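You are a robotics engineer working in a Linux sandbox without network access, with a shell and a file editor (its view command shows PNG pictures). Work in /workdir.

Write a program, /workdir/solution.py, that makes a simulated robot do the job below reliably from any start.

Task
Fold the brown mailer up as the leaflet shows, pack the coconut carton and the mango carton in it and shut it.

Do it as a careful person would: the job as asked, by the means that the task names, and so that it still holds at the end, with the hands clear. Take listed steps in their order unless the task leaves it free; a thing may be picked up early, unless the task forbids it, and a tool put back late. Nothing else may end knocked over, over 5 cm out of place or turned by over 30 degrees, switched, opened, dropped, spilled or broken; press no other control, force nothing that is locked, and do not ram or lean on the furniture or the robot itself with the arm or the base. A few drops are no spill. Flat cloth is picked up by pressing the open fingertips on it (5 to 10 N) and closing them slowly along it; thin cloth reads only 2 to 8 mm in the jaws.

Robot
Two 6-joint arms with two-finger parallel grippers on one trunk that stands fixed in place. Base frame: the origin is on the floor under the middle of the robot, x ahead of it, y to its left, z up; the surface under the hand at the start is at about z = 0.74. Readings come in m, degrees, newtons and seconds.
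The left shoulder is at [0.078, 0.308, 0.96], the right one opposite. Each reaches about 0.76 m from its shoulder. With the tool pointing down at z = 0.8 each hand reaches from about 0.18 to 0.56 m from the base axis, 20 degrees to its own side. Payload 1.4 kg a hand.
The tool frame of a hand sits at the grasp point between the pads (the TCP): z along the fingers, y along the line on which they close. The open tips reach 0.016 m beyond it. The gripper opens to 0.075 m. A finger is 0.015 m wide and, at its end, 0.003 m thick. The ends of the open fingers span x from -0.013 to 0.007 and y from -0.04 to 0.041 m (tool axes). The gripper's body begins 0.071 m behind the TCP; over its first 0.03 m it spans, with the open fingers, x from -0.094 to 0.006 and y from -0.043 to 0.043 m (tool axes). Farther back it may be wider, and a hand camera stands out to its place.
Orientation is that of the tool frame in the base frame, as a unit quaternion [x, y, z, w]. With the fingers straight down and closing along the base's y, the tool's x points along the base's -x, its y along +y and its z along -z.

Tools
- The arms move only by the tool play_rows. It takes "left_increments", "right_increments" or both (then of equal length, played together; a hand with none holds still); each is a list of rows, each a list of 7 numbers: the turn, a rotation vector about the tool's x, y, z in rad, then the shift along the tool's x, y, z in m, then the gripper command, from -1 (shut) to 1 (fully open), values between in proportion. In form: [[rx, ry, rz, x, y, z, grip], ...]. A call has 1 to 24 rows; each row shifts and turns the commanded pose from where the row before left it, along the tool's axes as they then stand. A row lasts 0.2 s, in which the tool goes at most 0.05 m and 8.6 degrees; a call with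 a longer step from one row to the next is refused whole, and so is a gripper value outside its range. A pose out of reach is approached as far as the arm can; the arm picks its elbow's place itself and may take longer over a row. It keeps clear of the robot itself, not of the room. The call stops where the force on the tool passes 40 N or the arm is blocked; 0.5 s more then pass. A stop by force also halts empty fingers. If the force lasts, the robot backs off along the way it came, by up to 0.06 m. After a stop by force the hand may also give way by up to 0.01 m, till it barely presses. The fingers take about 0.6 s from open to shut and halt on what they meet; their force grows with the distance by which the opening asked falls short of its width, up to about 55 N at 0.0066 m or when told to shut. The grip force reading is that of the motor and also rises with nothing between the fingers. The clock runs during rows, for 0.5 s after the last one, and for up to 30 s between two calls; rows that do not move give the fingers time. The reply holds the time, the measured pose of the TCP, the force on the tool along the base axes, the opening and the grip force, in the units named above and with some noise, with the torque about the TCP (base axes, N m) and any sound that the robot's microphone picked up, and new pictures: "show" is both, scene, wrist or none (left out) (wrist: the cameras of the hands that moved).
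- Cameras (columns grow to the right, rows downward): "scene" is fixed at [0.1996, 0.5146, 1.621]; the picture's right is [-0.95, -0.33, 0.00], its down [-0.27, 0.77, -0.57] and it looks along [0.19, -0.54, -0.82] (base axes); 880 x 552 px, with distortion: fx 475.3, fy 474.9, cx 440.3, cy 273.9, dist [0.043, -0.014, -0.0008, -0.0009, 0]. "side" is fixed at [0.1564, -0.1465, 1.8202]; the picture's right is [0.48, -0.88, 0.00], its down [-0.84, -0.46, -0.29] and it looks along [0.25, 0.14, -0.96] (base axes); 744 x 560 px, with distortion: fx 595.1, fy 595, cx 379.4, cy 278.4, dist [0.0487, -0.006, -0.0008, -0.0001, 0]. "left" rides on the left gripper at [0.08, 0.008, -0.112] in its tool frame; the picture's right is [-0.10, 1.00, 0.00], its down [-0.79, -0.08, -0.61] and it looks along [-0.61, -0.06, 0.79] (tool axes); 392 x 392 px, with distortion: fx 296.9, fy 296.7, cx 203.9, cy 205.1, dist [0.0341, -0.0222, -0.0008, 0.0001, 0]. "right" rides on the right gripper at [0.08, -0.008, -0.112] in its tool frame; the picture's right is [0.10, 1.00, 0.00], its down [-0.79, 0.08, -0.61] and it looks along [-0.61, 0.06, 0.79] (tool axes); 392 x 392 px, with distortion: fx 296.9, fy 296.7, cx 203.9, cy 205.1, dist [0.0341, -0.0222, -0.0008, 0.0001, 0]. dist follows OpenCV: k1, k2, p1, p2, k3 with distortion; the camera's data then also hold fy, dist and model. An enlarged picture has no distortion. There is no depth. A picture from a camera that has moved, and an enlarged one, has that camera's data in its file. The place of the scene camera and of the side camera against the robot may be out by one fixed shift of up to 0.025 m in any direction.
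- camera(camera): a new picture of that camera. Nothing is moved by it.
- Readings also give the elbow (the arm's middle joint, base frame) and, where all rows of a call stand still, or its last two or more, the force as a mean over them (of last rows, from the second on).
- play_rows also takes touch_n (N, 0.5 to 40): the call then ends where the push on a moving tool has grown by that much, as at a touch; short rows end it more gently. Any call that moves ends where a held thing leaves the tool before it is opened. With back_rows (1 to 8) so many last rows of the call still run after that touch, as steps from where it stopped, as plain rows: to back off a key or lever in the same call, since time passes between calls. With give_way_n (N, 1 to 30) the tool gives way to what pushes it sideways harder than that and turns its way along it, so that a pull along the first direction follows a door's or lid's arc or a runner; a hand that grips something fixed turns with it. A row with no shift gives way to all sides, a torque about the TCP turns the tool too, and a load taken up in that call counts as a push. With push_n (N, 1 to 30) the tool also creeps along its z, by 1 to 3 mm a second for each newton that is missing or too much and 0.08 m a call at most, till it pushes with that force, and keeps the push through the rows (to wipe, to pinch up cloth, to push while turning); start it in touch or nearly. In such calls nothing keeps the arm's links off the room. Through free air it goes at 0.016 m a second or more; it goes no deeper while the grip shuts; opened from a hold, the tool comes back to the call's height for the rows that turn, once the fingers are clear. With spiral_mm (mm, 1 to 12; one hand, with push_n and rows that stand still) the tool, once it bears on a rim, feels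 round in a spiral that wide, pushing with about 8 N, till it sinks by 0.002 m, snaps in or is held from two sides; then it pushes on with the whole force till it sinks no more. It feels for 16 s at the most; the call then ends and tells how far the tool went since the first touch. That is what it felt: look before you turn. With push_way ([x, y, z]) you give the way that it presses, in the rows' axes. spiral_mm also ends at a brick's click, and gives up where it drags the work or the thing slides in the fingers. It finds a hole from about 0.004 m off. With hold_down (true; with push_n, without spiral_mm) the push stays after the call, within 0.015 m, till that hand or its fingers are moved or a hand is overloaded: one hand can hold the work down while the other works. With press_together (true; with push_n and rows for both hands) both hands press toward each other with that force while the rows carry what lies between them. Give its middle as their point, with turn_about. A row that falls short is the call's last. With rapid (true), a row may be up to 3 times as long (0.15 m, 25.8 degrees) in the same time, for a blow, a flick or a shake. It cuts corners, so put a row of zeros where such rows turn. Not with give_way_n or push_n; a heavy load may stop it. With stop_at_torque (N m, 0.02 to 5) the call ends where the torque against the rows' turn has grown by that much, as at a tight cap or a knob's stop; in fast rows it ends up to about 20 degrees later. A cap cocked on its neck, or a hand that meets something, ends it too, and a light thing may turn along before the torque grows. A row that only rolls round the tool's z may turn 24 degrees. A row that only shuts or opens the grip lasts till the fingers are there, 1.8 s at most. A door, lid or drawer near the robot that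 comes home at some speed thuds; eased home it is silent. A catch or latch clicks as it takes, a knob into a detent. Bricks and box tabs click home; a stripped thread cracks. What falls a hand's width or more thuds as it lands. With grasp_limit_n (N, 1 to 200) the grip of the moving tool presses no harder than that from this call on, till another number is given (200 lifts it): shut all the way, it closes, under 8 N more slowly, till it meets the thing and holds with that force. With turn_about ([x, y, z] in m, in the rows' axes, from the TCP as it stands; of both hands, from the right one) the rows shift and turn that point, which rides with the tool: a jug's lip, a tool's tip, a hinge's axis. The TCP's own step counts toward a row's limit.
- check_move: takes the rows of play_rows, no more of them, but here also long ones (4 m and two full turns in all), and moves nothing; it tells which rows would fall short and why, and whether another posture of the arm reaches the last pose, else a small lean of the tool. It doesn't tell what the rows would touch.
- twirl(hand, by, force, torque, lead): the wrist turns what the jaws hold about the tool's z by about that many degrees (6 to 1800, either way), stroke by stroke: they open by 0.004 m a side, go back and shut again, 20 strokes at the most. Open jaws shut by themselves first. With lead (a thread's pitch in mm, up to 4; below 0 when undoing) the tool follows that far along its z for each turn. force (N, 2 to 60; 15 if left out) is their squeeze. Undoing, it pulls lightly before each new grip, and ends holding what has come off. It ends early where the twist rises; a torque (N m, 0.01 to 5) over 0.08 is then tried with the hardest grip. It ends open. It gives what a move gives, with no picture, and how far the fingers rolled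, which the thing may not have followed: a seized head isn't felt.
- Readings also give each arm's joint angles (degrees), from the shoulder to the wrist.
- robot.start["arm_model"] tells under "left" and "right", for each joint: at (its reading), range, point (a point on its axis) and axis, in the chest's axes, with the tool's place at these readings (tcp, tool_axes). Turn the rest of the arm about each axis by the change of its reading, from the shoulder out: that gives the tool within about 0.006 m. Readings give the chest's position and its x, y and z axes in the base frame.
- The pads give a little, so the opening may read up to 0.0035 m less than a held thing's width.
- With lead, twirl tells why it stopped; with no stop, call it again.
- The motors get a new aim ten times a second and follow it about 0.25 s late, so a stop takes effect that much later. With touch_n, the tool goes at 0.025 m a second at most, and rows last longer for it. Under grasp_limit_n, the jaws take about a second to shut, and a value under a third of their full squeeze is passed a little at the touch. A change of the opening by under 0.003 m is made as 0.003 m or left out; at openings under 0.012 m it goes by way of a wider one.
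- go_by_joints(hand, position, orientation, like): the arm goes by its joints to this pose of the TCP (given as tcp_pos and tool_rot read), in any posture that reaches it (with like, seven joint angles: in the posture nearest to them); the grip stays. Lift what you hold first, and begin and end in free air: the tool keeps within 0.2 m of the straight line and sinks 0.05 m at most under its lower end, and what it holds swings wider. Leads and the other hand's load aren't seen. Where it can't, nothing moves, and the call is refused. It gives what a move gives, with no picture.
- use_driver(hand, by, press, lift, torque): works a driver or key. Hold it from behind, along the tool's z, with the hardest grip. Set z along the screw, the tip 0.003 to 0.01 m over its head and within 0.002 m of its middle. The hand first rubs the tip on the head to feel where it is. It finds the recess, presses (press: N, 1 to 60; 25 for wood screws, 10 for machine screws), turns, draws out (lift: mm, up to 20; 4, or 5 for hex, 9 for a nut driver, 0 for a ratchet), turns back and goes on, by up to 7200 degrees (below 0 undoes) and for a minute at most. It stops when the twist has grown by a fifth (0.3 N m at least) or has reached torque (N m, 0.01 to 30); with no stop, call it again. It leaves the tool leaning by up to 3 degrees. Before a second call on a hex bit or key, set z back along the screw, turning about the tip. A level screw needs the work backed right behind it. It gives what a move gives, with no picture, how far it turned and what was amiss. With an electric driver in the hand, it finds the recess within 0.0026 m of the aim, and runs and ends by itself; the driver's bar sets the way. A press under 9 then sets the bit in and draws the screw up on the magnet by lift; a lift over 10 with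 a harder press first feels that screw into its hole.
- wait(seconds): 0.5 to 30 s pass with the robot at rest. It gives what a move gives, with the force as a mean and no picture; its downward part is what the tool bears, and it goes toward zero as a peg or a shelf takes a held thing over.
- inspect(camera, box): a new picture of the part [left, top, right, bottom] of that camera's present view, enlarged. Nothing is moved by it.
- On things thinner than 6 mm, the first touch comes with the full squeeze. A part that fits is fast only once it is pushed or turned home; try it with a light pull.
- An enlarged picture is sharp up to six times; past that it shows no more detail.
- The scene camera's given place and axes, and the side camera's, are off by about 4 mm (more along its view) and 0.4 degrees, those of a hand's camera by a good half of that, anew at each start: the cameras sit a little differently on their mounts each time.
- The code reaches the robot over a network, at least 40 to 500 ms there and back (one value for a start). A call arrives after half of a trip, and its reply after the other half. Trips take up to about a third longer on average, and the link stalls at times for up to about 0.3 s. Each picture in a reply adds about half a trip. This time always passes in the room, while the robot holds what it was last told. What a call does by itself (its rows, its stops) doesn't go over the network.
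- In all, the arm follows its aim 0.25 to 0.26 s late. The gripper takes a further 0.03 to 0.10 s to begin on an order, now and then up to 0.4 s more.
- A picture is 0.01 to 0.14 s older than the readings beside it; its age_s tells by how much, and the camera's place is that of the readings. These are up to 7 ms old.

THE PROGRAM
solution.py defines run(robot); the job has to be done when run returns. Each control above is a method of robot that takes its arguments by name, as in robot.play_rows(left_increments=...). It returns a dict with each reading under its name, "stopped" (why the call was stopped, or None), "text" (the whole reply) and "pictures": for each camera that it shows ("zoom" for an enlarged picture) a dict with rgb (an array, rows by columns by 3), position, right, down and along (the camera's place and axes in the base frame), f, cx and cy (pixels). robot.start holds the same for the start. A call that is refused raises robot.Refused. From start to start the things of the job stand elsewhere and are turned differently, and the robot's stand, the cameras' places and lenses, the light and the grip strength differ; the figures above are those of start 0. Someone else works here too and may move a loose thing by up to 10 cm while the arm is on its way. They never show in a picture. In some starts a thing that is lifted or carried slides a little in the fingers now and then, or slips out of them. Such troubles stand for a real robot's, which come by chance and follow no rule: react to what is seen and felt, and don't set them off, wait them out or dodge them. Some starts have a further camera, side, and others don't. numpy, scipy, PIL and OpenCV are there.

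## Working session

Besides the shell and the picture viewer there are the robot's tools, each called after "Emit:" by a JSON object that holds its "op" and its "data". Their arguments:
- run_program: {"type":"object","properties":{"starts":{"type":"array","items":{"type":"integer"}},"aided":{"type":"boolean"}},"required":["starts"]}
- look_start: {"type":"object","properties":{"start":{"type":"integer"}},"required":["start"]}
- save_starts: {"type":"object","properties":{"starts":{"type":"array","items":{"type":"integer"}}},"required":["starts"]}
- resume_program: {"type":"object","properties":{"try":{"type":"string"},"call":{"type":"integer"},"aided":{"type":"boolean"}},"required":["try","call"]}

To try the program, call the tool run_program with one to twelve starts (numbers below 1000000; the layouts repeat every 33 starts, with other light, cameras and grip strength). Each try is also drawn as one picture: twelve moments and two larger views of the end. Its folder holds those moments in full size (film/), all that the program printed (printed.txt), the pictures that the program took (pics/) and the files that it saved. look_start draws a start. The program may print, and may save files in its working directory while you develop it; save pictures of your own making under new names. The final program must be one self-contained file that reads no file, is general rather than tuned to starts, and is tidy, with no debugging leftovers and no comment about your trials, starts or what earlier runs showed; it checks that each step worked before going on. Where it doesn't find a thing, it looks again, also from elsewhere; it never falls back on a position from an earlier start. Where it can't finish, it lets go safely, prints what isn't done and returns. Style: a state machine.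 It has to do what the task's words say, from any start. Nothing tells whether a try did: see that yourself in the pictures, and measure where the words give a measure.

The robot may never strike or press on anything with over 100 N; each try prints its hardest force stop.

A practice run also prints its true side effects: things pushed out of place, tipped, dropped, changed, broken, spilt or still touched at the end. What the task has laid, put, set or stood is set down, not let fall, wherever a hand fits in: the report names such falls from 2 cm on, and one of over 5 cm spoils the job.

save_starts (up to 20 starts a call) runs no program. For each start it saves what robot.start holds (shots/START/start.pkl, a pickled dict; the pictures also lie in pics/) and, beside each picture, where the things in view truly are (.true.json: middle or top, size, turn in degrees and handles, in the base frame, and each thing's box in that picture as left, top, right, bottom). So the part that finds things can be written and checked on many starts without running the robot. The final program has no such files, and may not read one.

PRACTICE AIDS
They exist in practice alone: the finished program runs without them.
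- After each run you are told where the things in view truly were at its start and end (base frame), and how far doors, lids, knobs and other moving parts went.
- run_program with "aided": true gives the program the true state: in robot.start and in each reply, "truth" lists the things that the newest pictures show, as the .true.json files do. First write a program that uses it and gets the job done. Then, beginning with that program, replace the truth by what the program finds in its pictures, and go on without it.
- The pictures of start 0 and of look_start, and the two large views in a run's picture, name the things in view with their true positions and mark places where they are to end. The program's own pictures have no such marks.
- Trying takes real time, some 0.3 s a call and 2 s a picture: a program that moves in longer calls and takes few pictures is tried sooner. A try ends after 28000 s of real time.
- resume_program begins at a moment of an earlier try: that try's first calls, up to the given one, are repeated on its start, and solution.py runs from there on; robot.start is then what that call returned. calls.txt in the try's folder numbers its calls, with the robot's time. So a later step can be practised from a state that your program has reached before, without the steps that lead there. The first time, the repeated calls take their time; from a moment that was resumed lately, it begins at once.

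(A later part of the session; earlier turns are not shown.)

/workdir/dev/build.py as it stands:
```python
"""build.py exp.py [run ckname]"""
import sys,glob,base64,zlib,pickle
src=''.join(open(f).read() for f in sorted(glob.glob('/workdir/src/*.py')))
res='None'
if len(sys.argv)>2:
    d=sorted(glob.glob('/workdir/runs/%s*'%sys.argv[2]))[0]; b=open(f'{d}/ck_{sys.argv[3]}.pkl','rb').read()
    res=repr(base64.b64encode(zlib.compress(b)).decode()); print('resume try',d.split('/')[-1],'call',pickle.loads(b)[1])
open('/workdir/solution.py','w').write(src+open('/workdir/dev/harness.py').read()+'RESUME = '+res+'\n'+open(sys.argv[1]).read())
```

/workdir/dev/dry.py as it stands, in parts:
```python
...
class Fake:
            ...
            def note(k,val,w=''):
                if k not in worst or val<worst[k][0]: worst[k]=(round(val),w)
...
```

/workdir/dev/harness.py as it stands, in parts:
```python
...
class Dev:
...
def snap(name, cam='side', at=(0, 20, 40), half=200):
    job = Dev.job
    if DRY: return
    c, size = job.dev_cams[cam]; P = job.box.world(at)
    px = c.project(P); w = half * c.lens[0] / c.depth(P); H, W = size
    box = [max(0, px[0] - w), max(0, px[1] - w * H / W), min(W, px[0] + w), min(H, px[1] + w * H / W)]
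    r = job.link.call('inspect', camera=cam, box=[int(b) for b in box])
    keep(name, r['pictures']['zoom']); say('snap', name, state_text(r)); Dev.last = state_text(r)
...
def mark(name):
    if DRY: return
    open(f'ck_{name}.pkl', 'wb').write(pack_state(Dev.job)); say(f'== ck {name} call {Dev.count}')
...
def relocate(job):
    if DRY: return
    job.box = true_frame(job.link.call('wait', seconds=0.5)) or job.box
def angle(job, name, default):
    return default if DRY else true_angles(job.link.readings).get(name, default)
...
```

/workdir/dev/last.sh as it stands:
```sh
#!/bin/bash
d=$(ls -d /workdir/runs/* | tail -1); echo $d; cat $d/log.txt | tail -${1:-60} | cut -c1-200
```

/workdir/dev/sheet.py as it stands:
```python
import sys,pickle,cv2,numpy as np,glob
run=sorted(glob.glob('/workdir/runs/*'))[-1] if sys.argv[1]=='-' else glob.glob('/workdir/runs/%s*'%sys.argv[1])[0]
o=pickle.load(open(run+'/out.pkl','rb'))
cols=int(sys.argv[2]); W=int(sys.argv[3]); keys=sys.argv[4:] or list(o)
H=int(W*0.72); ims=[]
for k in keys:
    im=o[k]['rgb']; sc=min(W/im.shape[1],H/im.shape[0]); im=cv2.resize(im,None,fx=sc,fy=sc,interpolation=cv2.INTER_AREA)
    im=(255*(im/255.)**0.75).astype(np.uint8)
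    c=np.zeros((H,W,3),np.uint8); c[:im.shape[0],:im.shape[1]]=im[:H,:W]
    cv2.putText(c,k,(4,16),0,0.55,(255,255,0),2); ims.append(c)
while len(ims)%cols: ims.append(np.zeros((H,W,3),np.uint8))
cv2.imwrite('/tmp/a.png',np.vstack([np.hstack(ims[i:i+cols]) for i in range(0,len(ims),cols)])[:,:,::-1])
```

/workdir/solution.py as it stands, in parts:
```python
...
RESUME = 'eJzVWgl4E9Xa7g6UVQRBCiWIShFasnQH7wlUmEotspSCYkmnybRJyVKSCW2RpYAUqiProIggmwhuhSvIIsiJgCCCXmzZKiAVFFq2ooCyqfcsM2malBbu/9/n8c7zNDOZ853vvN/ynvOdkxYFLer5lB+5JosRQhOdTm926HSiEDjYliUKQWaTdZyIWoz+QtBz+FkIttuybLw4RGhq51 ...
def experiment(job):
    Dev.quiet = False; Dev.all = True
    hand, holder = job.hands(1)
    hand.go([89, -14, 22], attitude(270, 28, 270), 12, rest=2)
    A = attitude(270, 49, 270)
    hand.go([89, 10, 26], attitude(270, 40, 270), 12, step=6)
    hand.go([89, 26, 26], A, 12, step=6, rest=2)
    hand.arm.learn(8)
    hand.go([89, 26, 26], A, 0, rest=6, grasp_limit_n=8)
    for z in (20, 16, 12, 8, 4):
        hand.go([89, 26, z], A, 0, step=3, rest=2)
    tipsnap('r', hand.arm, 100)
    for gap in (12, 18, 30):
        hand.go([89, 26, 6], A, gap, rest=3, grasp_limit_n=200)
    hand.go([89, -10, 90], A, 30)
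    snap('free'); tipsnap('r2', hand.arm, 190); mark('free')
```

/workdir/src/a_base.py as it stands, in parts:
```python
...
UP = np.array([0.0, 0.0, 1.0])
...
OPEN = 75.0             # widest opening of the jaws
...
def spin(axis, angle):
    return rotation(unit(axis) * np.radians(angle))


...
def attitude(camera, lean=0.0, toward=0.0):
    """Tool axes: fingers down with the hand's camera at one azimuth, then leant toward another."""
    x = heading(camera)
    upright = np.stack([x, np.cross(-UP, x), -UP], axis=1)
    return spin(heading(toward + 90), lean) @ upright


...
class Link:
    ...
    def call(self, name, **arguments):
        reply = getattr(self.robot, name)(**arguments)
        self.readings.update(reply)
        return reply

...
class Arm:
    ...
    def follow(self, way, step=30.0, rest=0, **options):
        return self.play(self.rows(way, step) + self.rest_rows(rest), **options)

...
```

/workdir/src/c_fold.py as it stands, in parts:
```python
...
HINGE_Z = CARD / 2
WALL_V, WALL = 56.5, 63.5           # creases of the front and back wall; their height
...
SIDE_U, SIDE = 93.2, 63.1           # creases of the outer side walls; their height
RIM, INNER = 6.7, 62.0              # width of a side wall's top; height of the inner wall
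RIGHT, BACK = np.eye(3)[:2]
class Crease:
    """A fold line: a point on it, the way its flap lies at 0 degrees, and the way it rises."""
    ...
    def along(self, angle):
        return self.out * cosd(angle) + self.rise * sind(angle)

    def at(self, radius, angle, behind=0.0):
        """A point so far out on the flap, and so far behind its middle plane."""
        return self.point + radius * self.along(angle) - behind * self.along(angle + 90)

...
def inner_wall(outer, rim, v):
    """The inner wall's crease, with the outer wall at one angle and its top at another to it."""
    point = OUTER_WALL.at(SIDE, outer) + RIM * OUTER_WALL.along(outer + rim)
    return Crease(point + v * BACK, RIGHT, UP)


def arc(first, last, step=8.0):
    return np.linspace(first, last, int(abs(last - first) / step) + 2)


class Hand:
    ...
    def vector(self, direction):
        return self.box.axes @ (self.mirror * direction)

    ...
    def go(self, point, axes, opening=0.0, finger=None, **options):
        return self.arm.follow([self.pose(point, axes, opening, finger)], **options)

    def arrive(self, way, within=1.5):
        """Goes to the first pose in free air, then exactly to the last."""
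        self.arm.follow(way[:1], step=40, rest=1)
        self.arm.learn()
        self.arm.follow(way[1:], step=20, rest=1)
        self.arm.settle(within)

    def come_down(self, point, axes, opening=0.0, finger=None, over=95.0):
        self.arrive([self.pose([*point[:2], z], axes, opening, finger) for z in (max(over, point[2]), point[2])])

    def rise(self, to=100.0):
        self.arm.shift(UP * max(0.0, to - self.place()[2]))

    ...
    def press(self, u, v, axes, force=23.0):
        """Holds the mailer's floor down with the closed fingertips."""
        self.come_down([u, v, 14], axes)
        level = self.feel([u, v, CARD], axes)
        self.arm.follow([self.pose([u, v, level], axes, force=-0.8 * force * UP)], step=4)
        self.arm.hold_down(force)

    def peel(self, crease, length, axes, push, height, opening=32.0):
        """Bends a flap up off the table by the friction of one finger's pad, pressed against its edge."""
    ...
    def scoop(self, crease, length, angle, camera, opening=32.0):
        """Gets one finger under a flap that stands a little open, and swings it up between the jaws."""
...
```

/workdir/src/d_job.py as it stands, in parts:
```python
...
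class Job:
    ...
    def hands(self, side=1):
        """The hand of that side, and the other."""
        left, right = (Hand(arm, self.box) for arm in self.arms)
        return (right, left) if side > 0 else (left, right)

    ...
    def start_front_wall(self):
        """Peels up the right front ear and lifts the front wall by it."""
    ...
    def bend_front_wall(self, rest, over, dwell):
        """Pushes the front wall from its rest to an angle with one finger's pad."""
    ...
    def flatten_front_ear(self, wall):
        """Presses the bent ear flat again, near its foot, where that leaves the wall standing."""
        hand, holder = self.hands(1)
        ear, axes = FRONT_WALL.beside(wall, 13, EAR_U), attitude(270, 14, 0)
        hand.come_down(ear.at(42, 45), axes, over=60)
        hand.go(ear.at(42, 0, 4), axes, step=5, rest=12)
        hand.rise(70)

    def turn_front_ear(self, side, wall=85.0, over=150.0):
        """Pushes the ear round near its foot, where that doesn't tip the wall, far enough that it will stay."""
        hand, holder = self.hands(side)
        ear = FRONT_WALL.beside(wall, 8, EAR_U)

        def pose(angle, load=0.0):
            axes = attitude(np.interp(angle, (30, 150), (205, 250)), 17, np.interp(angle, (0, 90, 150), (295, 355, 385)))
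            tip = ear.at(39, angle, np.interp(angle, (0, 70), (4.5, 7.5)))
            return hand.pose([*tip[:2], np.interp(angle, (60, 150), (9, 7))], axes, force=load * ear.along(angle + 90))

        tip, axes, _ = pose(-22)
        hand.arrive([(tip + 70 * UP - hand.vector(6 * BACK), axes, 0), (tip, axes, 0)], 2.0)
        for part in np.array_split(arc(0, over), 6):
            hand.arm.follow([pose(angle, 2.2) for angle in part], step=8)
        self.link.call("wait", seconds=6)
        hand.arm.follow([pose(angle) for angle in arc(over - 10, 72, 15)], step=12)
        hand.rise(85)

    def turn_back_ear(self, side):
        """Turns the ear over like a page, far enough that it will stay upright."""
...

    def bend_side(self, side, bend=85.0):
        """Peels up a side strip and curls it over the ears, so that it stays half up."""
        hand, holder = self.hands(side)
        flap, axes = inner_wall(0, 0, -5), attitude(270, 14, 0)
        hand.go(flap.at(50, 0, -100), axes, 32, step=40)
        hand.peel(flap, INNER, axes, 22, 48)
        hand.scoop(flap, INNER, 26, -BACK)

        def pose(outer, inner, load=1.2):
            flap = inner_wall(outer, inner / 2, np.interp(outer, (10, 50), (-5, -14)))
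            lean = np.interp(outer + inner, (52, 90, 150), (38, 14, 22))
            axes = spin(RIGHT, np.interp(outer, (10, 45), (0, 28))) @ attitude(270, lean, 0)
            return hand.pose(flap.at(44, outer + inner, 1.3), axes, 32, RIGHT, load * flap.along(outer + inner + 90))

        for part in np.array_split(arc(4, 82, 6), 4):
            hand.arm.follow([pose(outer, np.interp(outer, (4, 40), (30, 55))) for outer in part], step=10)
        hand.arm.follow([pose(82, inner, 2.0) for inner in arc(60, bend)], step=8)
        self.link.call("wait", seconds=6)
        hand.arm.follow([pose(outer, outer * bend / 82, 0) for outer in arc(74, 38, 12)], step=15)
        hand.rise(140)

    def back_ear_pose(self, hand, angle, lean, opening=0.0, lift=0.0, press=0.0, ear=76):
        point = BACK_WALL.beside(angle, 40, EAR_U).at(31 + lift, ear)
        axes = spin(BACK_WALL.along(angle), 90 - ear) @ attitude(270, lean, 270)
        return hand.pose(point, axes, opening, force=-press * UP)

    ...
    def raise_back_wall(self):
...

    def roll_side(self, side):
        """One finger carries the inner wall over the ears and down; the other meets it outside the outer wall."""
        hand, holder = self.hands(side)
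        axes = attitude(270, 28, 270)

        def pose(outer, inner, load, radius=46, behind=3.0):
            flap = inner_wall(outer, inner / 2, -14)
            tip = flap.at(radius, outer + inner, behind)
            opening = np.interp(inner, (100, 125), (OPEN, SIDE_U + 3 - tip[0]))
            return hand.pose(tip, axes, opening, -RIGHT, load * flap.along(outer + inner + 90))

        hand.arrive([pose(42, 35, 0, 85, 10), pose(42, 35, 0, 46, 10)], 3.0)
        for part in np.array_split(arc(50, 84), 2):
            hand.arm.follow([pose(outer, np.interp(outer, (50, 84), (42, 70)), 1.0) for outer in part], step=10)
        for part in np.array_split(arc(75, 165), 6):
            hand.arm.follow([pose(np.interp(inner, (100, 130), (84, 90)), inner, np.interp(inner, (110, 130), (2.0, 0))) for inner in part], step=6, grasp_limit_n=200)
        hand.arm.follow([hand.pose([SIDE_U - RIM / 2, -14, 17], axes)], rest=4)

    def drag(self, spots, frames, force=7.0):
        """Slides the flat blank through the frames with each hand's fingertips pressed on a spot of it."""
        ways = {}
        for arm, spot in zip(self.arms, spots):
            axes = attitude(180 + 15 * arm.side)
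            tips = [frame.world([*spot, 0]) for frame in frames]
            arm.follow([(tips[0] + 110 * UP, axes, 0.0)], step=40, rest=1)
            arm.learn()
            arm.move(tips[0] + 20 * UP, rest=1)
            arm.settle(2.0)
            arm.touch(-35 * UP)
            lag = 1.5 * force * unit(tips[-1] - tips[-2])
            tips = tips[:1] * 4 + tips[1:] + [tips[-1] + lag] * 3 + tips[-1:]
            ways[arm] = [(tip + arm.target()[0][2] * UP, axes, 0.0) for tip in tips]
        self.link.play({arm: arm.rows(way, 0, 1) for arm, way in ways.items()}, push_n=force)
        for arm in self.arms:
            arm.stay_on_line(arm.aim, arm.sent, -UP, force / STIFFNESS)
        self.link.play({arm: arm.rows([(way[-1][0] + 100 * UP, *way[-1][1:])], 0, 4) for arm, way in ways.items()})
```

```bash
cd /workdir; python - <<'E'
import re
s=open('src/d_job.py').read()
a=s.index('    def bend_side('); b=s.index('    def back_ear_pose')
s=s[:a]+'''    def bend_side(self, side, over=76.0):
        """Peels up a side strip and swings it nearly upright, so that it stays half up."""
        hand, holder = self.hands(side)
        flap, axes = inner_wall(0, 0, -5), attitude(270, 14, 0)
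        hand.go(flap.at(50, 0, -100), axes, 32, step=40)
        hand.peel(flap, INNER, axes, 22, 48)
        hand.scoop(flap, INNER, 26, -BACK)

        def pose(outer, inner, load):
            flap = inner_wall(outer, inner / 3, np.interp(outer, (10, 50), (-5, -14)))
            lean = np.interp(outer + inner, (52, 100), (38, 8))
            axes = spin(RIGHT, np.interp(outer, (10, 45), (0, 28))) @ attitude(270, lean, 0)
            return hand.pose(flap.at(46, outer + inner, 1.3), axes, 32, RIGHT, load * flap.along(outer + inner + 90))

        for part in np.array_split(arc(4, over, 6), 4):
            hand.arm.follow([pose(outer, np.interp(outer, (4, 20), (28, 35)), 1.0) for outer in part], step=10)
        self.link.call("wait", seconds=6)
        hand.arm.follow([pose(outer, np.interp(outer, (40, over), (8, 30)), 0) for outer in arc(over - 6, 36, 10)], step=15)
        hand.rise(140)

    def nudge_front_wall(self, side):
        """Pushes the front wall upright from outside, as far as its ears let it."""
        hand, holder = self.hands(side)
        crease, axes = Crease([60, -WALL_V, HINGE_Z], -BACK, UP), attitude(0, 20, 270)
        hand.come_down(crease.at(52, 62), axes, over=110)
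        hand.arm.follow([hand.pose(crease.at(52, angle, 4.5), axes, force=2 * BACK) for angle in arc(70, 95)], step=5, rest=3)
        hand.arm.follow([hand.pose(crease.at(52, 72, 4.5), axes)], step=6)
        hand.rise(110)

'''+s[b:]
open('src/d_job.py','w').write(s)
E
cat > /tmp/e.py <<'E'
def experiment(job):
    Dev.quiet = False
    job.bend_front_wall(angle(job, 'front', 10), 158, 8)
    Dev.quiet = True
    relocate(job); note(job, 'wall'); mark('wall')
    hand, holder = job.hands(1)
    hand.go([150, -80, 120], attitude(230, 15, 0))
    holder.rise(40)
    holder.press(55, 28, attitude(270, 10, 0))
    job.turn_front_ear(1, 87); relocate(job); note(job, 'fe')
    job.turn_back_ear(1); relocate(job); note(job, 'be'); mark('be')
    Dev.quiet = False
    job.bend_side(1)
    relocate(job); note(job, 'strip'); mark('strip')
    hand, holder = job.hands(1)
    Dev.quiet = True
    holder.rise(100); holder.go([150, -20, 130], attitude(270))
    hand.go([50, -28, 150], attitude(270, 16, 270))
    hand.press(50, -28, attitude(270, 16, 270)); relocate(job)
    job.turn_front_ear(-1, 85); note(job, 'fe')
    job.turn_back_ear(-1); relocate(job); note(job, 'be'); mark('ears')
    hand, holder = job.hands(1)
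    holder.go([130, 80, 100], attitude(270))
    job.raise_back_wall(); relocate(job); note(job, 'back'); mark('back')
    Dev.quiet = False
    job.nudge_front_wall(1); note(job, 'nudged'); mark('nudged')
E
cat > /tmp/pre.py <<'E'
def experiment0(job):
    hand, holder = job.hands(1)
    job.start_front_wall(); job.flatten_front_ear(15)
E
(cat /tmp/pre.py; sed 's/^def experiment(job):/def experiment(job):\n    experiment0(job)/' /tmp/e.py) > /tmp/ed.py; python dev/build.py /tmp/ed.py; python dev/dry.py; python dev/build.py /tmp/e.py 044 flat
```

```text
-- wall
-- be
call 62 ['r'] {'TABLE': (1, 'f-1_1')}
call 63 ['r'] {'TABLE': (3, 'f-1_1')}
-- strip
-- ears
-- back
call 122 ['r'] {'HANDS': (3, ('j5', 'j5'))}
call 124 ['r'] {'HANDS': (1, ('j5', 'j5'))}
call 125 ['r'] {'HANDS': (4, ('j5', 'j5'))}
call 126 ['r'] {'HANDS': (11, ('j5', 'j5'))}
-- nudged
calls 126 time 275
resume try 044_start32 call 145
```

```bash
cd /workdir; sed -i 's/crease, axes = Crease(\[60, -WALL_V, HINGE_Z\], -BACK, UP), attitude(0, 20, 270)/crease, axes = Crease([72, -WALL_V, HINGE_Z], -BACK, UP), attitude(205, 17, 330)/' src/d_job.py;  python dev/build.py /tmp/ed.py; python dev/dry.py | tail -6; python dev/dry.py 368 | tail -6; python dev/build.py /tmp/e.py 044 flat
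```

```text
call 63 ['r'] {'TABLE': (3, 'f-1_1')}
-- strip
-- ears
-- back
-- nudged
calls 126 time 275
call 63 ['r'] {'TABLE': (3, 'f-1_1')}
-- strip
-- ears
-- back
-- nudged
calls 126 time 275
resume try 044_start32 call 145
```

Emit:
{"op": "resume_program", "data": {"try": "044_start32", "call": 145, "aided": true}}

```text
start 32: the program ran to its end; ended at 632 s after 162 calls; force stops 3, the hardest at 52 N; side effects: mailer left front ear is still touched; picture: runs/046_start32/film.png
truly, at the start (base frame, m): brown mailer middle [0.347, -0.007, 0.741], turned -97.0 degrees; coconut carton middle [0.411, 0.362, 0.75], turned -127.0 degrees; brown mailer inside top [0.351, -0.007, 0.743], turned -97.0 degrees; mango carton middle [0.432, -0.413, 0.75], turned 156.0 degrees; brown mailer left inner wall middle [0.369, 0.186, 0.741], turned to 0.0 degrees (shut 90.0, open 0.0); brown mailer left wall top middle [0.365, 0.152, 0.741], turned to 0.0 degrees (shut 90.0, open 0.0); brown mailer right inner wall middle [0.325, -0.2, 0.741], turned to 0.0 degrees (shut 90.0, open 0.0); brown mailer right wall top middle [0.329, -0.166, 0.741], turned to 0.0 degrees (shut 90.0, open 0.0); brown mailer left outer wall middle [0.361, 0.117, 0.741], turned to -0.0 degrees (shut 90.0, open 0.0); brown mailer right outer wall middle [0.333, -0.131, 0.741], turned to -0.0 degrees (shut 90.0, open 0.0); brown mailer right back ear middle [0.42, -0.131, 0.741], turned to 0.0 degrees (shut 90.0, open 0.0); brown mailer left front ear middle [0.274, 0.117, 0.741], turned to -0.0 degrees (shut 90.0, open 0.0); brown mailer left back ear middle [0.446, 0.097, 0.741], turned to 0.0 degrees (shut 90.0, open 0.0); brown mailer right front ear middle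 [0.248, -0.111, 0.741], turned to -0.0 degrees (shut 90.0, open 0.0); brown mailer right lid wing middle [0.509, -0.131, 0.741], turned to 0.0 degrees (shut 90.0, open 0.0); brown mailer back wall middle [0.435, -0.017, 0.741], turned to -0.0 degrees (shut 90.0, open 0.0)
truly, at the end (base frame, m): brown mailer middle [0.395, 0.073, 0.742], turned -97.0 degrees; coconut carton middle [0.413, 0.37, 0.75], turned -128.0 degrees; brown mailer inside top [0.399, 0.073, 0.743], turned -97.0 degrees; mango carton middle [0.432, -0.413, 0.75], turned 156.0 degrees; brown mailer left outer wall middle [0.411, 0.197, 0.741], turned to -0.0 degrees (shut 90.0, open 0.0); brown mailer left front ear middle [0.377, 0.17, 0.771], turned to 82.6 degrees (shut 90.0, open 0.0); brown mailer left wall top middle [0.416, 0.232, 0.742], turned to 0.4 degrees (shut 90.0, open 0.0); brown mailer left back ear middle [0.496, 0.176, 0.742], turned to 0.1 degrees (shut 90.0, open 0.0); brown mailer left inner wall middle [0.42, 0.266, 0.742], turned to 0.1 degrees (shut 90.0, open 0.0); brown mailer right front ear middle [0.341, -0.031, 0.771], turned to 36.6 degrees (shut 90.0, open 0.0); brown mailer front wall middle [0.34, 0.081, 0.773], turned to 92.4 degrees (shut 90.0, open 0.0); brown mailer back wall middle [0.483, 0.062, 0.741], turned to -0.0 degrees (shut 90.0, open 0.0); brown mailer right outer wall middle [0.379, -0.051, 0.742], turned to 0.2 degrees (shut 90.0, open 0.0); brown mailer left lid wing middle [0.582, 0.156, 0.742], turned to 0.5 degrees (shut 90.0, open 0.0); brown mailer right wall top middle [0.375, -0.085, 0.742], turned to -0.2 degrees (shut 90.0, open 0.0); brown mailer right inner wall middle [0.37, -0.119, 0.742], turned to -0.2 degrees (shut 90.0,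 open 0.0)
truly, parts that move: brown mailer left inner wall turns from 90 (shut) to 0 (open) degrees: 0 at the start, 0 to 0.1 on the way, 0.1 at the end; brown mailer left wall top turns from 90 (shut) to 0 (open) degrees: 0 at the start, -0.1 to 0.4 on the way, 0.4 at the end; brown mailer right inner wall turns from 90 (shut) to 0 (open) degrees: 0 at the start, -0.2 to 9.2 on the way, -0.2 at the end; brown mailer right wall top turns from 90 (shut) to 0 (open) degrees: 0 at the start, -0.4 to 10 on the way, -0.2 at the end; brown mailer left outer wall turns from 90 (shut) to 0 (open) degrees: -0 at the start, -0 to 0.6 on the way, -0 at the end; brown mailer right outer wall turns from 90 (shut) to 0 (open) degrees: -0 at the start, -0 to 10.1 on the way, 0.2 at the end; brown mailer right back ear turns from 90 (shut) to 0 (open) degrees: 0 at the start, 0 to 1.2 on the way, 1.1 at the end; brown mailer left front ear turns from 90 (shut) to 0 (open) degrees: -0 at the start, -61.6 to 142.6 on the way, 82.6 at the end
```

```bash
cd /workdir; dev/last.sh 80 | sed 's/|O [-0-9 ]*//' | cut -c1-170
```

```text
/workdir/runs/046_start32
#146 278s r tip 30 -95 90 |e 6 7 -0 |F -1 1 -0 |g 50 [378 -2 1 -93/0] feR=9 front=11
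#147 280s r tip 23 -100 22 |e -1 2 2 |F 0 1 1 |g 50 
#150 286s r tip 22 -82 32 |e 2 -17 -9 |F -1 -4 -1 |g 48 [379 -2 1 -93/0] feR=9 front=28
#151 289s r tip 22 -65 52 |e -0 -20 -8 |F 1 -5 -1 |g 38 [379 -3 1 -92/0] feR=9 front=58
#152 292s r tip 22 -34 58 |e -3 -13 -6 |F 1 -5 3 |g 30 [379 -3 1 -92/0] feR=9 front=96
#153 294s r tip 22 -12 48 |e -6 -12 -2 |F -0 -5 1 |g 30 [380 -3 1 -92/0] front=123
#154 297s r tip 20 0 30 |e -10 -8 7 |F 9 -8 24 |g 30 [380 -3 1 -92/0] feL=-33 feR=-33 front=149
#156 310s r tip 22 -52 55 |e -2 -1 -2 |F -1 1 -2 |g 33 [380 -3 1 -92/0] feL=-34 feR=-34 front=92
wall [380 -3 1 -92/0] feL=-34 feR=-34 front=92
== ck wall call 159
#170 336s r tip 128 -92 41 |e 4 -16 32 |F 2 -0 4 |g 0 STOP stopped in row 4 (left hand): the force on the tool passed its limit a  [381 0 2 -92/0] feL=-26 feR=-27 front=7
#171 338s r tip 130 -95 37 |e 5 -57 25 |F 1 -1 -1 |g 0 STOP stopped in row 3 (right hand): the force on the tool passed its limit   [381 1 1 -92/0] feL=-27 feR=-26 front=
fe [396 42 1 -97/0] feL=-27 feR=37 front=88
be [394 59 1 -95/0] feL=-27 feR=37 front=88
== ck be call 203
#204 409s r tip 210 -5 101 |e -3 0 -0 |F -1 2 0 |g 32  [394 59 1 -95/0] feL=-27 feR=37 front=88
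#205 411s r tip 212 -5 44 |e -3 -0 -0 |F 1 -1 -0 |g 32  
#206 412s r tip 215 -4 15 |e -1 1 -0 |F 0 -1 1 |g 32  
#208 416s r tip 216 -7 3 |e 0 -2 4 |F 2 -1 16 |g 32  
#209 422s r tip 179 -8 41 |e 14 -3 -8 |F 2 -1 -2 |g 32  [399 81 2 -96/0] feL=-27 feR=37 front=83 inR=8 outR=9 topR=8
#210 424s r tip 173 -9 47 |e 8 -4 -2 |F 1 -0 -0 |g 32  [400 85 2 -96/0] feL=-27 feR=38 front=81 inR=9 outR=10 topR=10
#211 426s r tip 226 -6 23 |e 2 -1 0 |F -1 -0 1 |g 32  [400 85 1 -96/0] feL=-27 feR=37 front=81
#212 429s r tip 227 -7 27 |e 1 -2 1 |F -1 -1 2 |g 32  
#216 434s r tip 225 -4 16 |e -1 1 5 |F 3 -1 5 |g 32  
#217 438s r tip 194 -6 32 |e -0 -1 1 |F 0 1 -2 |g 32  
#218 440s r tip 168 -13 75 |e -1 -4 -0 |F -0 2 -1 |g 32  
#219 443s r tip 136 -19 99 |e -1 -4 -2 |F 0 1 -1 |g 32  
#220 445s r tip 105 -18 109 |e -1 -3 -3 |F 2 -1 0 |g 32  
#221 447s r tip 75 -17 113 |e 1 -2 -2 |F 2 -0 0 |g 32  
#223 456s r tip 172 -13 81 |e 1 1 -2 |F -0 -2 1 |g 32  
strip [400 85 1 -96/0] feL=-27 feR=37 front=81
== ck strip call 226
#243 491s l tip -122 -41 5 |e -24 -22 -6 |F -5 1 11 |g 0 STOP stopped in row 3 (left hand): the force on the tool passed its limit a  [400 85 2 -96/0] feL=36 feR=37 front
fe [401 76 1 -97/0] feL=84 feR=37 front=88
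be [400 73 1 -98/0] feL=84 feR=37 front=88
== ck ears call 271
back [395 73 2 -97/0] feL=83 feR=37 front=92
== ck back call 301
#302 625s r tip 68 -77 121 |e -4 4 11 |F -2 2 0 |g 0  [395 73 2 -97/0] feL=83 feR=37 front=92
#303 626s r tip 72 -76 105 |e 0 5 58 |F -0 0 -0 |g 0 right hand out of reach, approached as far as the arm can: row 1 (row 1: joint 6 at its end (1 is at the shoulder); s
#304 627s r tip 70 -72 94 |e -1 -23 40 |F -0 -0 0 |g 0 right hand out of reach, approached as far as the arm can: row 3 (row 3: joint 6 at its end (1 is at the shoulder);
#305 629s r tip 70 -73 76 |e -2 4 27 |F -0 -1 1 |g 0 right hand out of reach, approached as far as the arm can: row 4 (row 4: joint 6 at its end (1 is at the shoulder); s
nudged [395 73 2 -97/0] feL=83 feR=37 front=92
== ck nudged call 307
```

```bash
cd /workdir; python - <<'E'
s=open('src/d_job.py').read()
s=s.replace("tip, axes, _ = pose(-22)\n        hand.arrive([(tip + 70 * UP - hand.vector(6 * BACK), axes, 0), (tip, axes, 0)], 2.0)\n        for part in np.array_split(arc(0, over), 6):",
"tip, axes, _ = pose(-55)\n        hand.arrive([(tip + 70 * UP, axes, 0), (tip, axes, 0)], 2.0)\n        for part in np.array_split(arc(-45, over), 6):")
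s=s.replace("attitude(205, 17, 330)","attitude(215, 17, 330)")
open('src/d_job.py','w').write(s)
s=open('/tmp/e.py').read()
s=s.replace("""    Dev.quiet = False
    job.bend_front_wall(angle(job, 'front', 10), 158, 8)
    Dev.quiet = True
    relocate(job); note(job, 'wall'); mark('wall')
""","    Dev.quiet = True\n")
open('/tmp/e.py','w').write(s)
E
cat > /tmp/pre.py <<'E'
def experiment0(job):
    hand, holder = job.hands(1)
    job.start_front_wall(); job.flatten_front_ear(15); job.bend_front_wall(10, 152, 8)
E
(cat /tmp/pre.py; sed 's/^def experiment(job):/def experiment(job):\n    experiment0(job)/' /tmp/e.py) > /tmp/ed.py; python dev/build.py /tmp/ed.py; python dev/dry.py 370; python dev/build.py /tmp/e.py 046 wall
```

```text
call 12 ['r'] {'SLAB': (7, ('cam', 'slab'))}
call 13 ['r'] {'SLAB': (7, ('cam', 'slab'))}
call 14 ['r'] {'SLAB': (7, ('cam', 'slab'))}
-- be
call 62 ['r'] {'TABLE': (1, 'f-1_1')}
call 63 ['r'] {'TABLE': (3, 'f-1_1')}
-- strip
-- ears
-- back
-- nudged
calls 126 time 276
resume try 046_start32 call 159
```

Emit:
{"op": "resume_program", "data": {"try": "046_start32", "call": 159, "aided": true}}

```text
start 32: the program ran to its end; ended at 643 s after 153 calls; force stops 0; side effects: mailer left back ear is still touched; picture: runs/047_start32/film.png
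truly, at the start (base frame, m): brown mailer middle [0.347, -0.007, 0.741], turned -97.0 degrees; coconut carton middle [0.411, 0.362, 0.75], turned -127.0 degrees; brown mailer inside top [0.351, -0.007, 0.743], turned -97.0 degrees; mango carton middle [0.432, -0.413, 0.75], turned 156.0 degrees; brown mailer left inner wall middle [0.369, 0.186, 0.741], turned to 0.0 degrees (shut 90.0, open 0.0); brown mailer left wall top middle [0.365, 0.152, 0.741], turned to 0.0 degrees (shut 90.0, open 0.0); brown mailer right inner wall middle [0.325, -0.2, 0.741], turned to 0.0 degrees (shut 90.0, open 0.0); brown mailer right wall top middle [0.329, -0.166, 0.741], turned to 0.0 degrees (shut 90.0, open 0.0); brown mailer left outer wall middle [0.361, 0.117, 0.741], turned to -0.0 degrees (shut 90.0, open 0.0); brown mailer right outer wall middle [0.333, -0.131, 0.741], turned to -0.0 degrees (shut 90.0, open 0.0); brown mailer right back ear middle [0.42, -0.131, 0.741], turned to 0.0 degrees (shut 90.0, open 0.0); brown mailer left front ear middle [0.274, 0.117, 0.741], turned to -0.0 degrees (shut 90.0, open 0.0); brown mailer left back ear middle [0.446, 0.097, 0.741], turned to 0.0 degrees (shut 90.0, open 0.0); brown mailer right front ear middle [0.248, -0.111, 0.741], turned to -0.0 degrees (shut 90.0, open 0.0); brown mailer right lid wing middle [0.509, -0.131, 0.741], turned to 0.0 degrees (shut 90.0, open 0.0); brown mailer back wall middle [0.435, -0.017, 0.741], turned to -0.0 degrees (shut 90.0, open 0.0)
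truly, at the end (base frame, m): brown mailer middle [0.378, -0.002, 0.741], turned -91.0 degrees; coconut carton middle [0.411, 0.362, 0.75], turned -127.0 degrees; brown mailer inside top [0.382, -0.002, 0.743], turned -91.0 degrees; mango carton middle [0.432, -0.413, 0.75], turned 156.0 degrees; brown mailer left back ear middle [0.413, 0.095, 0.773], turned to 72.9 degrees (shut 90.0, open 0.0); brown mailer left front ear middle [0.348, 0.091, 0.771], turned to 84.9 degrees (shut 90.0, open 0.0); brown mailer left outer wall middle [0.379, 0.123, 0.742], turned to 0.1 degrees (shut 90.0, open 0.0); brown mailer left wall top middle [0.379, 0.158, 0.742], turned to -0.1 degrees (shut 90.0, open 0.0); brown mailer left lid wing middle [0.444, 0.103, 0.859], turned to 0.5 degrees (shut 90.0, open 0.0); brown mailer left inner wall middle [0.379, 0.192, 0.742], turned to 0.0 degrees (shut 90.0, open 0.0); brown mailer right front ear middle [0.347, -0.091, 0.771], turned to 91.2 degrees (shut 90.0, open 0.0); brown mailer back wall middle [0.436, -0.002, 0.773], turned to 85.9 degrees (shut 90.0, open 0.0); brown mailer front wall middle [0.322, -0.001, 0.773], turned to 92.4 degrees (shut 90.0, open 0.0); brown mailer lid middle [0.443, -0.002, 0.859], turned to -0.2 degrees (shut 90.0, open 0.0); brown mailer right inner wall middle [0.376, -0.17, 0.807], turned to 14.1 degrees (shut 90.0, open 0.0); brown mailer right wall top middle [0.376, -0.149, 0.78], turned to 4.4 degrees (shut 90.0, open 0.0)
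truly, parts that move: brown mailer left inner wall turns from 90 (shut) to 0 (open) degrees: 0 at the start, 0 to 0.1 on the way, 0 at the end; brown mailer left wall top turns from 90 (shut) to 0 (open) degrees: 0 at the start, -0.1 to 0 on the way, -0.1 at the end; brown mailer right inner wall turns from 90 (shut) to 0 (open) degrees: 0 at the start, 0 to 32.9 on the way, 14.1 at the end; brown mailer right wall top turns from 90 (shut) to 0 (open) degrees: 0 at the start, 0 to 16.4 on the way, 4.4 at the end; brown mailer left outer wall turns from 90 (shut) to 0 (open) degrees: -0 at the start, -0 to 0.6 on the way, 0.1 at the end; brown mailer right outer wall turns from 90 (shut) to 0 (open) degrees: -0 at the start, -0 to 68.2 on the way, 35.2 at the end; brown mailer right back ear turns from 90 (shut) to 0 (open) degrees: 0 at the start, 0 to 144.3 on the way, 84.9 at the end; brown mailer left front ear turns from 90 (shut) to 0 (open) degrees: -0 at the start, -61.6 to 144.4 on the way, 84.9 at the end
```

```bash
cd /workdir; dev/last.sh 80 | sed 's/|O [-0-9 ]*//' | cut -c1-170
```

```text
/workdir/runs/047_start32
fe [380 -1 1 -92/0] feL=-34 feR=91 front=85
be [380 -1 1 -92/0] beR=85 feL=-34 feR=91 front=85
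== ck be call 201
#202 407s r tip 212 -12 100 |e -1 -7 -1 |F 1 1 -0 |g 32 [380 -1 1 -92/0] feL=-34 feR=91 front=85
#203 409s r tip 214 -9 45 |e -1 -4 1 |F 0 0 1 |g 32 
#204 410s r tip 215 -7 15 |e -1 -2 0 |F 1 -1 1 |g 32 [380 -1 1 -92/0] beR=85 feL=-34 feR=91 front=85
#206 414s r tip 215 -7 3 |e -1 -2 4 |F 2 -0 16 |g 32 [380 -1 1 -92/0] feL=-34 feR=91 front=85
#207 420s r tip 194 -6 40 |e 29 -1 -9 |F 7 1 0 |g 32 [380 -1 1 -92/0] beR=85 feL=-34 feR=91 front=85 inR=22 topR=16
#208 422s r tip 180 -8 47 |e 15 -3 -2 |F 3 1 -0 |g 32 [380 -1 1 -92/0] beR=85 feL=-34 feR=91 front=85 inR=33 outR=5 topR=16
#209 424s r tip 224 -7 22 |e 0 -2 -1 |F 0 -0 2 |g 32 [380 -1 1 -92/0] feL=-34 feR=91 front=85 inR=14 topR=4
#210 427s r tip 222 -5 23 |e -4 -0 -3 |F -1 -0 1 |g 32 
#214 433s r tip 226 -5 16 |e -0 0 6 |F 0 1 4 |g 32 
#215 436s r tip 200 -5 29 |e 6 -0 -2 |F 1 -0 -2 |g 32 [380 -1 1 -92/0] beR=85 feL=-34 feR=91 front=85 inR=15 outR=4 topR=5
#216 438s r tip 178 -11 71 |e 9 -2 -5 |F 1 1 -2 |g 32 [380 -1 1 -92/0] beR=85 feL=-34 feR=91 front=85 inR=25 outR=17 topR=12
#217 441s r tip 151 -14 96 |e 15 1 -6 |F -1 1 -1 |g 32 [380 -1 1 -92/0] beR=85 feL=-34 feR=91 front=85 inR=24 outR=37 topR=12
#218 443s r tip 123 -10 110 |e 17 6 -2 |F 3 -2 0 |g 32 [380 -1 1 -92/0] beR=85 feL=-34 feR=91 front=85 inR=24 outR=52 topR=11
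#219 445s r tip 95 -7 115 |e 21 8 -0 |F 3 -1 -0 |g 32 [380 -1 1 -92/0] beR=85 feL=-34 feR=91 front=85 inR=23 outR=68 topR=11
#221 455s r tip 181 -9 78 |e 10 6 -5 |F -1 -2 0 |g 32 [380 -1 1 -92/0] beR=85 feL=-34 feR=91 front=85 inR=14 outR=36 topR=5
#222 456s r tip 181 -10 139 |e 10 4 -6 |F 0 -1 -0 |g 32 [380 -1 1 -92/0] feL=-34 feR=91 front=85 inR=14 outR=36 topR=5
strip [380 -1 1 -92/0] feL=-34 feR=91 front=85 inR=14 outR=36 topR=4
== ck strip call 224
fe [381 0 1 -92/0] beR=85 feL=85 feR=91 front=89 inR=14 outR=36 topR=4
be [382 -2 1 -94/0] beL=94 beR=85 feL=85 feR=91 front=89 inR=14 outR=36 topR=4
== ck ears call 269
back [377 0 1 -91/0] back=86 beL=74 feL=85 feR=91 front=89
== ck back call 303
#304 629s r tip 75 -82 107 |e 3 -1 -3 |F -1 1 -1 |g 0 [377 -1 1 -91/0] back=86 beL=74 feL=85 feR=91 front=89 inR=14 topR=4
#305 631s r tip 69 -80 49 |e -3 1 1 |F 1 0 1 |g 0  [377 -1 1 -91/0] back=86 beL=74 beR=85 feL=85 feR=91 front=89 outR=35 topR=4
#309 638s r tip 73 -61 54 |e 1 -13 -1 |F 2 -6 6 |g 0  [378 -1 1 -90/0] back=86 beL=73 beR=85 feL=85 feR=91 front=92 outR=35 topR=4
#310 640s r tip 72 -79 49 |e -0 -3 -0 |F 0 1 -1 |g 0 [378 -2 1 -91/0] back=86 beL=73 beR=85 feL=85 feR=91 front=92 outR=35 topR=4
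#311 642s r tip 70 -75 110 |e -2 2 0 |F -1 1 -1 |g 0  [378 -2 1 -91/0] back=86 beL=73 feL=85 feR=91 front=92 inR=14 topR=4
nudged [378 -2 1 -91/0] back=86 beL=73 feL=85 feR=91 front=92 inR=14 topR=4
== ck nudged call 312
```

```bash
cd /workdir; python - <<'E'
s=open('src/d_job.py').read()
a=s.index('    def roll_side('); b=s.index('    def drag(')
s=s[:a]+'''    def roll_pose(self, hand, outer, inner, load=0.0, clear=0.0):
        """The hand with its inner finger's back on the inner wall, near the wall's edge."""
        flap, angle = inner_wall(outer, inner / 2, -14), outer + inner
        tip = flap.at(INNER, angle, 0) + (flap.at(-15, max(angle, 90), 3.5) - flap.point) + clear * RIGHT
        opening = np.interp(inner, (100, 125), (OPEN, SIDE_U + 3 - tip[0]))
        return hand.pose(tip, attitude(270, 28, 270), opening, -RIGHT, load * flap.along(angle + 90))

    def raise_side(self, side, rest=40.0):
        hand, holder = self.hands(side)
        tip, axes, opening = self.roll_pose(hand, rest - 6, 16, clear=10)
        hand.arrive([(tip + 60 * UP, axes, opening), (tip, axes, opening)], 3.0)
        for part in np.array_split(arc(rest, 86), 2):
            hand.arm.follow([self.roll_pose(hand, outer, np.interp(outer, (rest, rest + 15, 86), (18, 35, 42)), 1.0) for outer in part], step=10)
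        hand.arm.follow([self.roll_pose(hand, 86, inner, 1.5) for inner in arc(48, 75)], step=8)

    def roll_side(self, side):
        """One finger carries the inner wall over the ears and down; the other meets it outside the outer wall."""
        hand, holder = self.hands(side)
        for part in np.array_split(arc(80, 165), 6):
            hand.arm.follow([self.roll_pose(hand, np.interp(inner, (100, 130), (86, 90)), inner, np.interp(inner, (110, 130), (2.0, 0))) for inner in part], step=6, grasp_limit_n=200)

'''+s[b:]
s=s.replace("def bend_side(self, side, over=76.0)","def bend_side(self, side, over=86.0)")
open('src/d_job.py','w').write(s)
E
cat > /tmp/e3.py <<'E'
def experiment(job):
    Dev.quiet = False; Dev.all = True
    hand, holder = job.hands(1)
    hand.go([130, -50, 150], attitude(270, 20, 270), 75)
    job.raise_side(1, 35)
    holder.arm.follow([job.back_ear_pose(holder, 93, 56, press=6)], step=4, rest=2); mark('raised')
    job.roll_side(1); mark('rolled')
    snap('a', at=(80, 0, 30), half=90)
    for gap, z in ((18, 18), (12, 18), (8, 17), (0, 17), (0, 12)):
        hand.go([SIDE_U - RIM / 2, -14, z], attitude(270, 28, 270), gap, rest=3)
    snap('b', at=(80, 0, 30), half=90)
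    for gap in (10, 13, 18, 30):
        hand.go([SIDE_U - RIM / 2, -14, 20], attitude(270, 28, 270), gap, rest=3)
    hand.go([SIDE_U - RIM / 2, -50, 110], attitude(270, 28, 270), 30)
    hand.go([170, -50, 150], attitude(270, 28, 270), 30)
    snap('free', at=(80, 0, 30), half=90); snap('free2', 'scene', at=(80, 0, 30), half=90)
E
python dev/build.py /tmp/e3.py 047 nudged
```

```text
resume try 047_start32 call 312
```

Emit:
{"op": "resume_program", "data": {"try": "047_start32", "call": 312, "aided": true}}

```text
start 32: the program ran to its end; ended at 691 s after 30 calls; force stops 0; side effects: mailer left back ear is still touched; picture: runs/048_start32/film.png
truly, at the start (base frame, m): brown mailer middle [0.347, -0.007, 0.741], turned -97.0 degrees; coconut carton middle [0.411, 0.362, 0.75], turned -127.0 degrees; brown mailer inside top [0.351, -0.007, 0.743], turned -97.0 degrees; mango carton middle [0.432, -0.413, 0.75], turned 156.0 degrees; brown mailer left inner wall middle [0.369, 0.186, 0.741], turned to 0.0 degrees (shut 90.0, open 0.0); brown mailer left wall top middle [0.365, 0.152, 0.741], turned to 0.0 degrees (shut 90.0, open 0.0); brown mailer right inner wall middle [0.325, -0.2, 0.741], turned to 0.0 degrees (shut 90.0, open 0.0); brown mailer right wall top middle [0.329, -0.166, 0.741], turned to 0.0 degrees (shut 90.0, open 0.0); brown mailer left outer wall middle [0.361, 0.117, 0.741], turned to -0.0 degrees (shut 90.0, open 0.0); brown mailer right outer wall middle [0.333, -0.131, 0.741], turned to -0.0 degrees (shut 90.0, open 0.0); brown mailer right back ear middle [0.42, -0.131, 0.741], turned to 0.0 degrees (shut 90.0, open 0.0); brown mailer left front ear middle [0.274, 0.117, 0.741], turned to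 -0.0 degrees (shut 90.0, open 0.0); brown mailer left back ear middle [0.446, 0.097, 0.741], turned to 0.0 degrees (shut 90.0, open 0.0); brown mailer right front ear middle [0.248, -0.111, 0.741], turned to -0.0 degrees (shut 90.0, open 0.0); brown mailer right lid wing middle [0.509, -0.131, 0.741], turned to 0.0 degrees (shut 90.0, open 0.0); brown mailer back wall middle [0.435, -0.017, 0.741], turned to -0.0 degrees (shut 90.0, open 0.0)
truly, at the end (base frame, m): brown mailer middle [0.367, 0.003, 0.743], turned -93.0 degrees; coconut carton middle [0.411, 0.362, 0.75], turned -127.0 degrees; brown mailer inside top [0.371, 0.003, 0.744], turned -93.0 degrees; mango carton middle [0.432, -0.413, 0.75], turned 156.0 degrees; brown mailer left back ear middle [0.403, 0.097, 0.773], turned to 77.4 degrees (shut 90.0, open 0.0); brown mailer left front ear middle [0.339, 0.097, 0.771], turned to 84.7 degrees (shut 90.0, open 0.0); brown mailer left outer wall middle [0.372, 0.128, 0.743], turned to 0.8 degrees (shut 90.0, open 0.0); brown mailer left wall top middle [0.374, 0.163, 0.743], turned to -0.0 degrees (shut 90.0, open 0.0); brown mailer left lid wing middle [0.428, 0.106, 0.861], turned to 0.5 degrees (shut 90.0, open 0.0); brown mailer left inner wall middle [0.375, 0.197, 0.743], turned to 0.0 degrees (shut 90.0, open 0.0); brown mailer back wall middle [0.423, 0.001, 0.775], turned to 89.4 degrees (shut 90.0, open 0.0); brown mailer right wall top middle [0.36, -0.129, 0.796], turned to 42.2 degrees (shut 90.0, open 0.0); brown mailer front wall middle [0.31, 0.006, 0.773], turned to 91.1 degrees (shut 90.0, open 0.0); brown mailer right inner wall middle [0.361, -0.1, 0.81], turned to 65.5 degrees (shut 90.0, open 0.0); brown mailer right lid wing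 middle [0.418, -0.104, 0.862], turned to 0.0 degrees (shut 90.0, open 0.0); brown mailer lid middle [0.423, 0.001, 0.861], turned to -0.2 degrees (shut 90.0, open 0.0)
truly, parts that move: brown mailer left inner wall turns from 90 (shut) to 0 (open) degrees: 0 at the start, 0 to 0.1 on the way, 0 at the end; brown mailer left wall top turns from 90 (shut) to 0 (open) degrees: 0 at the start, -0.1 to 0 on the way, -0 at the end; brown mailer right inner wall turns from 90 (shut) to 0 (open) degrees: 0 at the start, 0 to 111.3 on the way, 65.5 at the end; brown mailer right wall top turns from 90 (shut) to 0 (open) degrees: 0 at the start, 0 to 82.5 on the way, 42.2 at the end; brown mailer left outer wall turns from 90 (shut) to 0 (open) degrees: -0 at the start, -0 to 0.8 on the way, 0.8 at the end; brown mailer right outer wall turns from 90 (shut) to 0 (open) degrees: -0 at the start, -0 to 90.4 on the way, 51.6 at the end; brown mailer right back ear turns from 90 (shut) to 0 (open) degrees: 0 at the start, 0 to 144.3 on the way, 89.4 at the end; brown mailer left front ear turns from 90 (shut) to 0 (open) degrees: -0 at the start, -33.7 to 144.4 on the way, 84.7 at the end
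```

```bash
cd /workdir; dev/last.sh 80 | sed 's/|O [-0-9 ]*//' | cut -c1-190; python dev/sheet.py - 2 600
```

```text
/workdir/runs/048_start32
#313 646s r tip 133 -52 147 |e 3 -2 -3 |F -1 1 0 |g 75  [378 -2 1 -91/0] back=86 beL=73 feL=85 front=92 inR=14 topR=4
#314 647s r tip 249 -17 118 |e -0 -3 -7 |F -0 2 0 |g 75  [377 -2 1 -91/0] back=86 beL=73 feL=85 front=92 inR=14 topR=4
#315 649s r tip 248 -16 62 |e -0 -2 -3 |F -1 -0 1 |g 75  [377 -2 1 -91/0] back=86 beL=73 feL=85 front=92 inR=14 outR=35 topR=4
#316 650s r tip 249 -11 67 |e 0 3 2 |F -1 -0 -1 |g 75  
#317 652s r tip 247 -16 64 |e -1 -2 -1 |F 0 1 1 |g 75  
#318 655s r tip 167 -15 111 |e 3 -1 3 |F 2 -1 1 |g 75  [377 -2 1 -91/0] back=86 beL=73 feL=85 feR=91 inR=19 outR=66 topR=8
#319 657s r tip 111 -15 115 |e 7 -1 5 |F 3 -1 -1 |g 75  [377 -2 1 -91/0] back=86 beL=73 feL=85 feR=91 inR=22 outR=90 topR=10
#320 659s r tip 92 -14 97 |e 5 1 10 |F 1 -0 3 |g 75  [377 -2 1 -91/0] beL=73 beR=90 feL=85 feR=91 inR=36 outR=90 topR=24
#321 661s l tip -99 17 35 |e 4 4 9 |F -1 1 3 |g 2  [373 -1 1 -88/0] beL=72 beR=90 feL=85 feR=91 inR=36 outR=90 topR=26
== ck raised call 321
#322 662s r tip 87 -14 86 |e 2 2 10 |F 1 -0 2 |g 75  [373 -1 1 -88/0] beL=72 beR=90 feL=85 feR=91 inR=43 outR=90 topR=32
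#323 665s r tip 83 -14 73 |e -0 3 10 |F 0 1 3 |g 72  [373 -2 1 -88/0] beL=72 beR=90 feL=85 feR=91 inR=49 outR=90 topR=41
#324 666s r tip 77 -13 60 |e 0 2 11 |F 2 -2 2 |g 57  [373 -2 1 -88/0] beL=72 beR=90 feL=85 feR=91 front=92 inR=54 outR=90 topR=53
#325 668s r tip 76 -11 48 |e 3 3 12 |F 1 -1 4 |g 46  [373 -1 1 -88/0] beL=72 beR=90 feL=85 feR=91 front=91 inR=56 outR=90 topR=65
#326 669s r tip 81 -10 40 |e 3 4 12 |F -0 -1 4 |g 34  [373 0 1 -88/0] beL=72 beR=90 feL=85 feR=91 front=91 inR=70 outR=90 topR=72
#327 670s r tip 85 -10 31 |e 2 4 11 |F -0 -1 4 |g 23  [373 1 1 -88/0] beL=73 beR=90 feL=85 feR=91 front=91 inR=78 outR=90 topR=82
== ck rolled call 327
snap a [373 1 1 -88/0] beL=73 beR=89 feL=85 feR=91 front=91 inR=76 outR=88 topR=81
#329 672s r tip 91 -10 28 |e 1 4 10 |F 1 -1 1 |g 18 STOP stopped in row 3 (right hand): the held thing left the tool; the comma  [373 2 2 -88/0] beL=73 beR=90 feL=85 feR=90 front=91 inR=109 
#330 674s r tip 89 -14 19 |e -1 -0 1 |F 0 -1 2 |g 12  [373 2 2 -88/0] beL=73 beR=90 feL=85 feR=90 front=91 inR=108 outR=90 topR=69
#331 676s r tip 90 -14 18 |e 1 0 1 |F 3 -4 9 |g 9  [373 2 2 -88/0] beL=74 beR=90 feL=85 feR=90 front=91 inR=111 outR=90 topR=69
#332 677s r tip 91 -13 19 |e 1 1 2 |F 1 -1 9 |g 8  
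#333 679s r tip 91 -13 17 |e 1 1 5 |F 3 -5 26 |g 8  
snap b [373 2 2 -88/0] beL=74 beR=90 feL=85 feR=90 front=91 inR=111 outR=90 topR=69
#335 681s r tip 92 -14 18 |e 2 -0 -2 |F -1 -1 -3 |g 10  [373 1 4 -89/1] beL=74 beR=90 feL=85 feR=90 front=91 inR=111 outR=90 topR=69
#336 683s r tip 91 -14 19 |e 2 0 -1 |F -2 0 -3 |g 13  [373 0 3 -89/1] beL=74 beR=90 feL=85 feR=90 front=91 inR=108 outR=90 topR=68
#337 685s r tip 90 -13 21 |e -0 1 1 |F -1 0 -1 |g 18  [374 -1 3 -88/1] beL=73 beR=90 feL=85 feR=90 front=91 inR=103 outR=89 topR=67
#338 686s r tip 90 -12 21 |e 0 2 1 |F -1 0 -2 |g 30  [374 -1 3 -88/1] beL=73 beR=89 feL=85 feR=90 front=91 inR=98 outR=89 topR=66
#339 688s r tip 88 -48 110 |e -2 2 -0 |F -0 1 -1 |g 30  [367 3 3 -93/1] back=89 beL=78 feL=85 feR=89 inR=66 outR=52 topR=42
#340 690s r tip 169 -49 150 |e -1 1 0 |F -1 1 -1 |g 30  [367 3 3 -93/1] back=89 beL=77 feL=85 front=91 inR=66 topR=42
snap free [367 3 3 -93/1] back=89 beL=77 feL=85 front=91 inR=66 topR=42
snap free2 [367 3 3 -93/1] back=89 beL=77 feL=85 front=91 inR=66 topR=42
```

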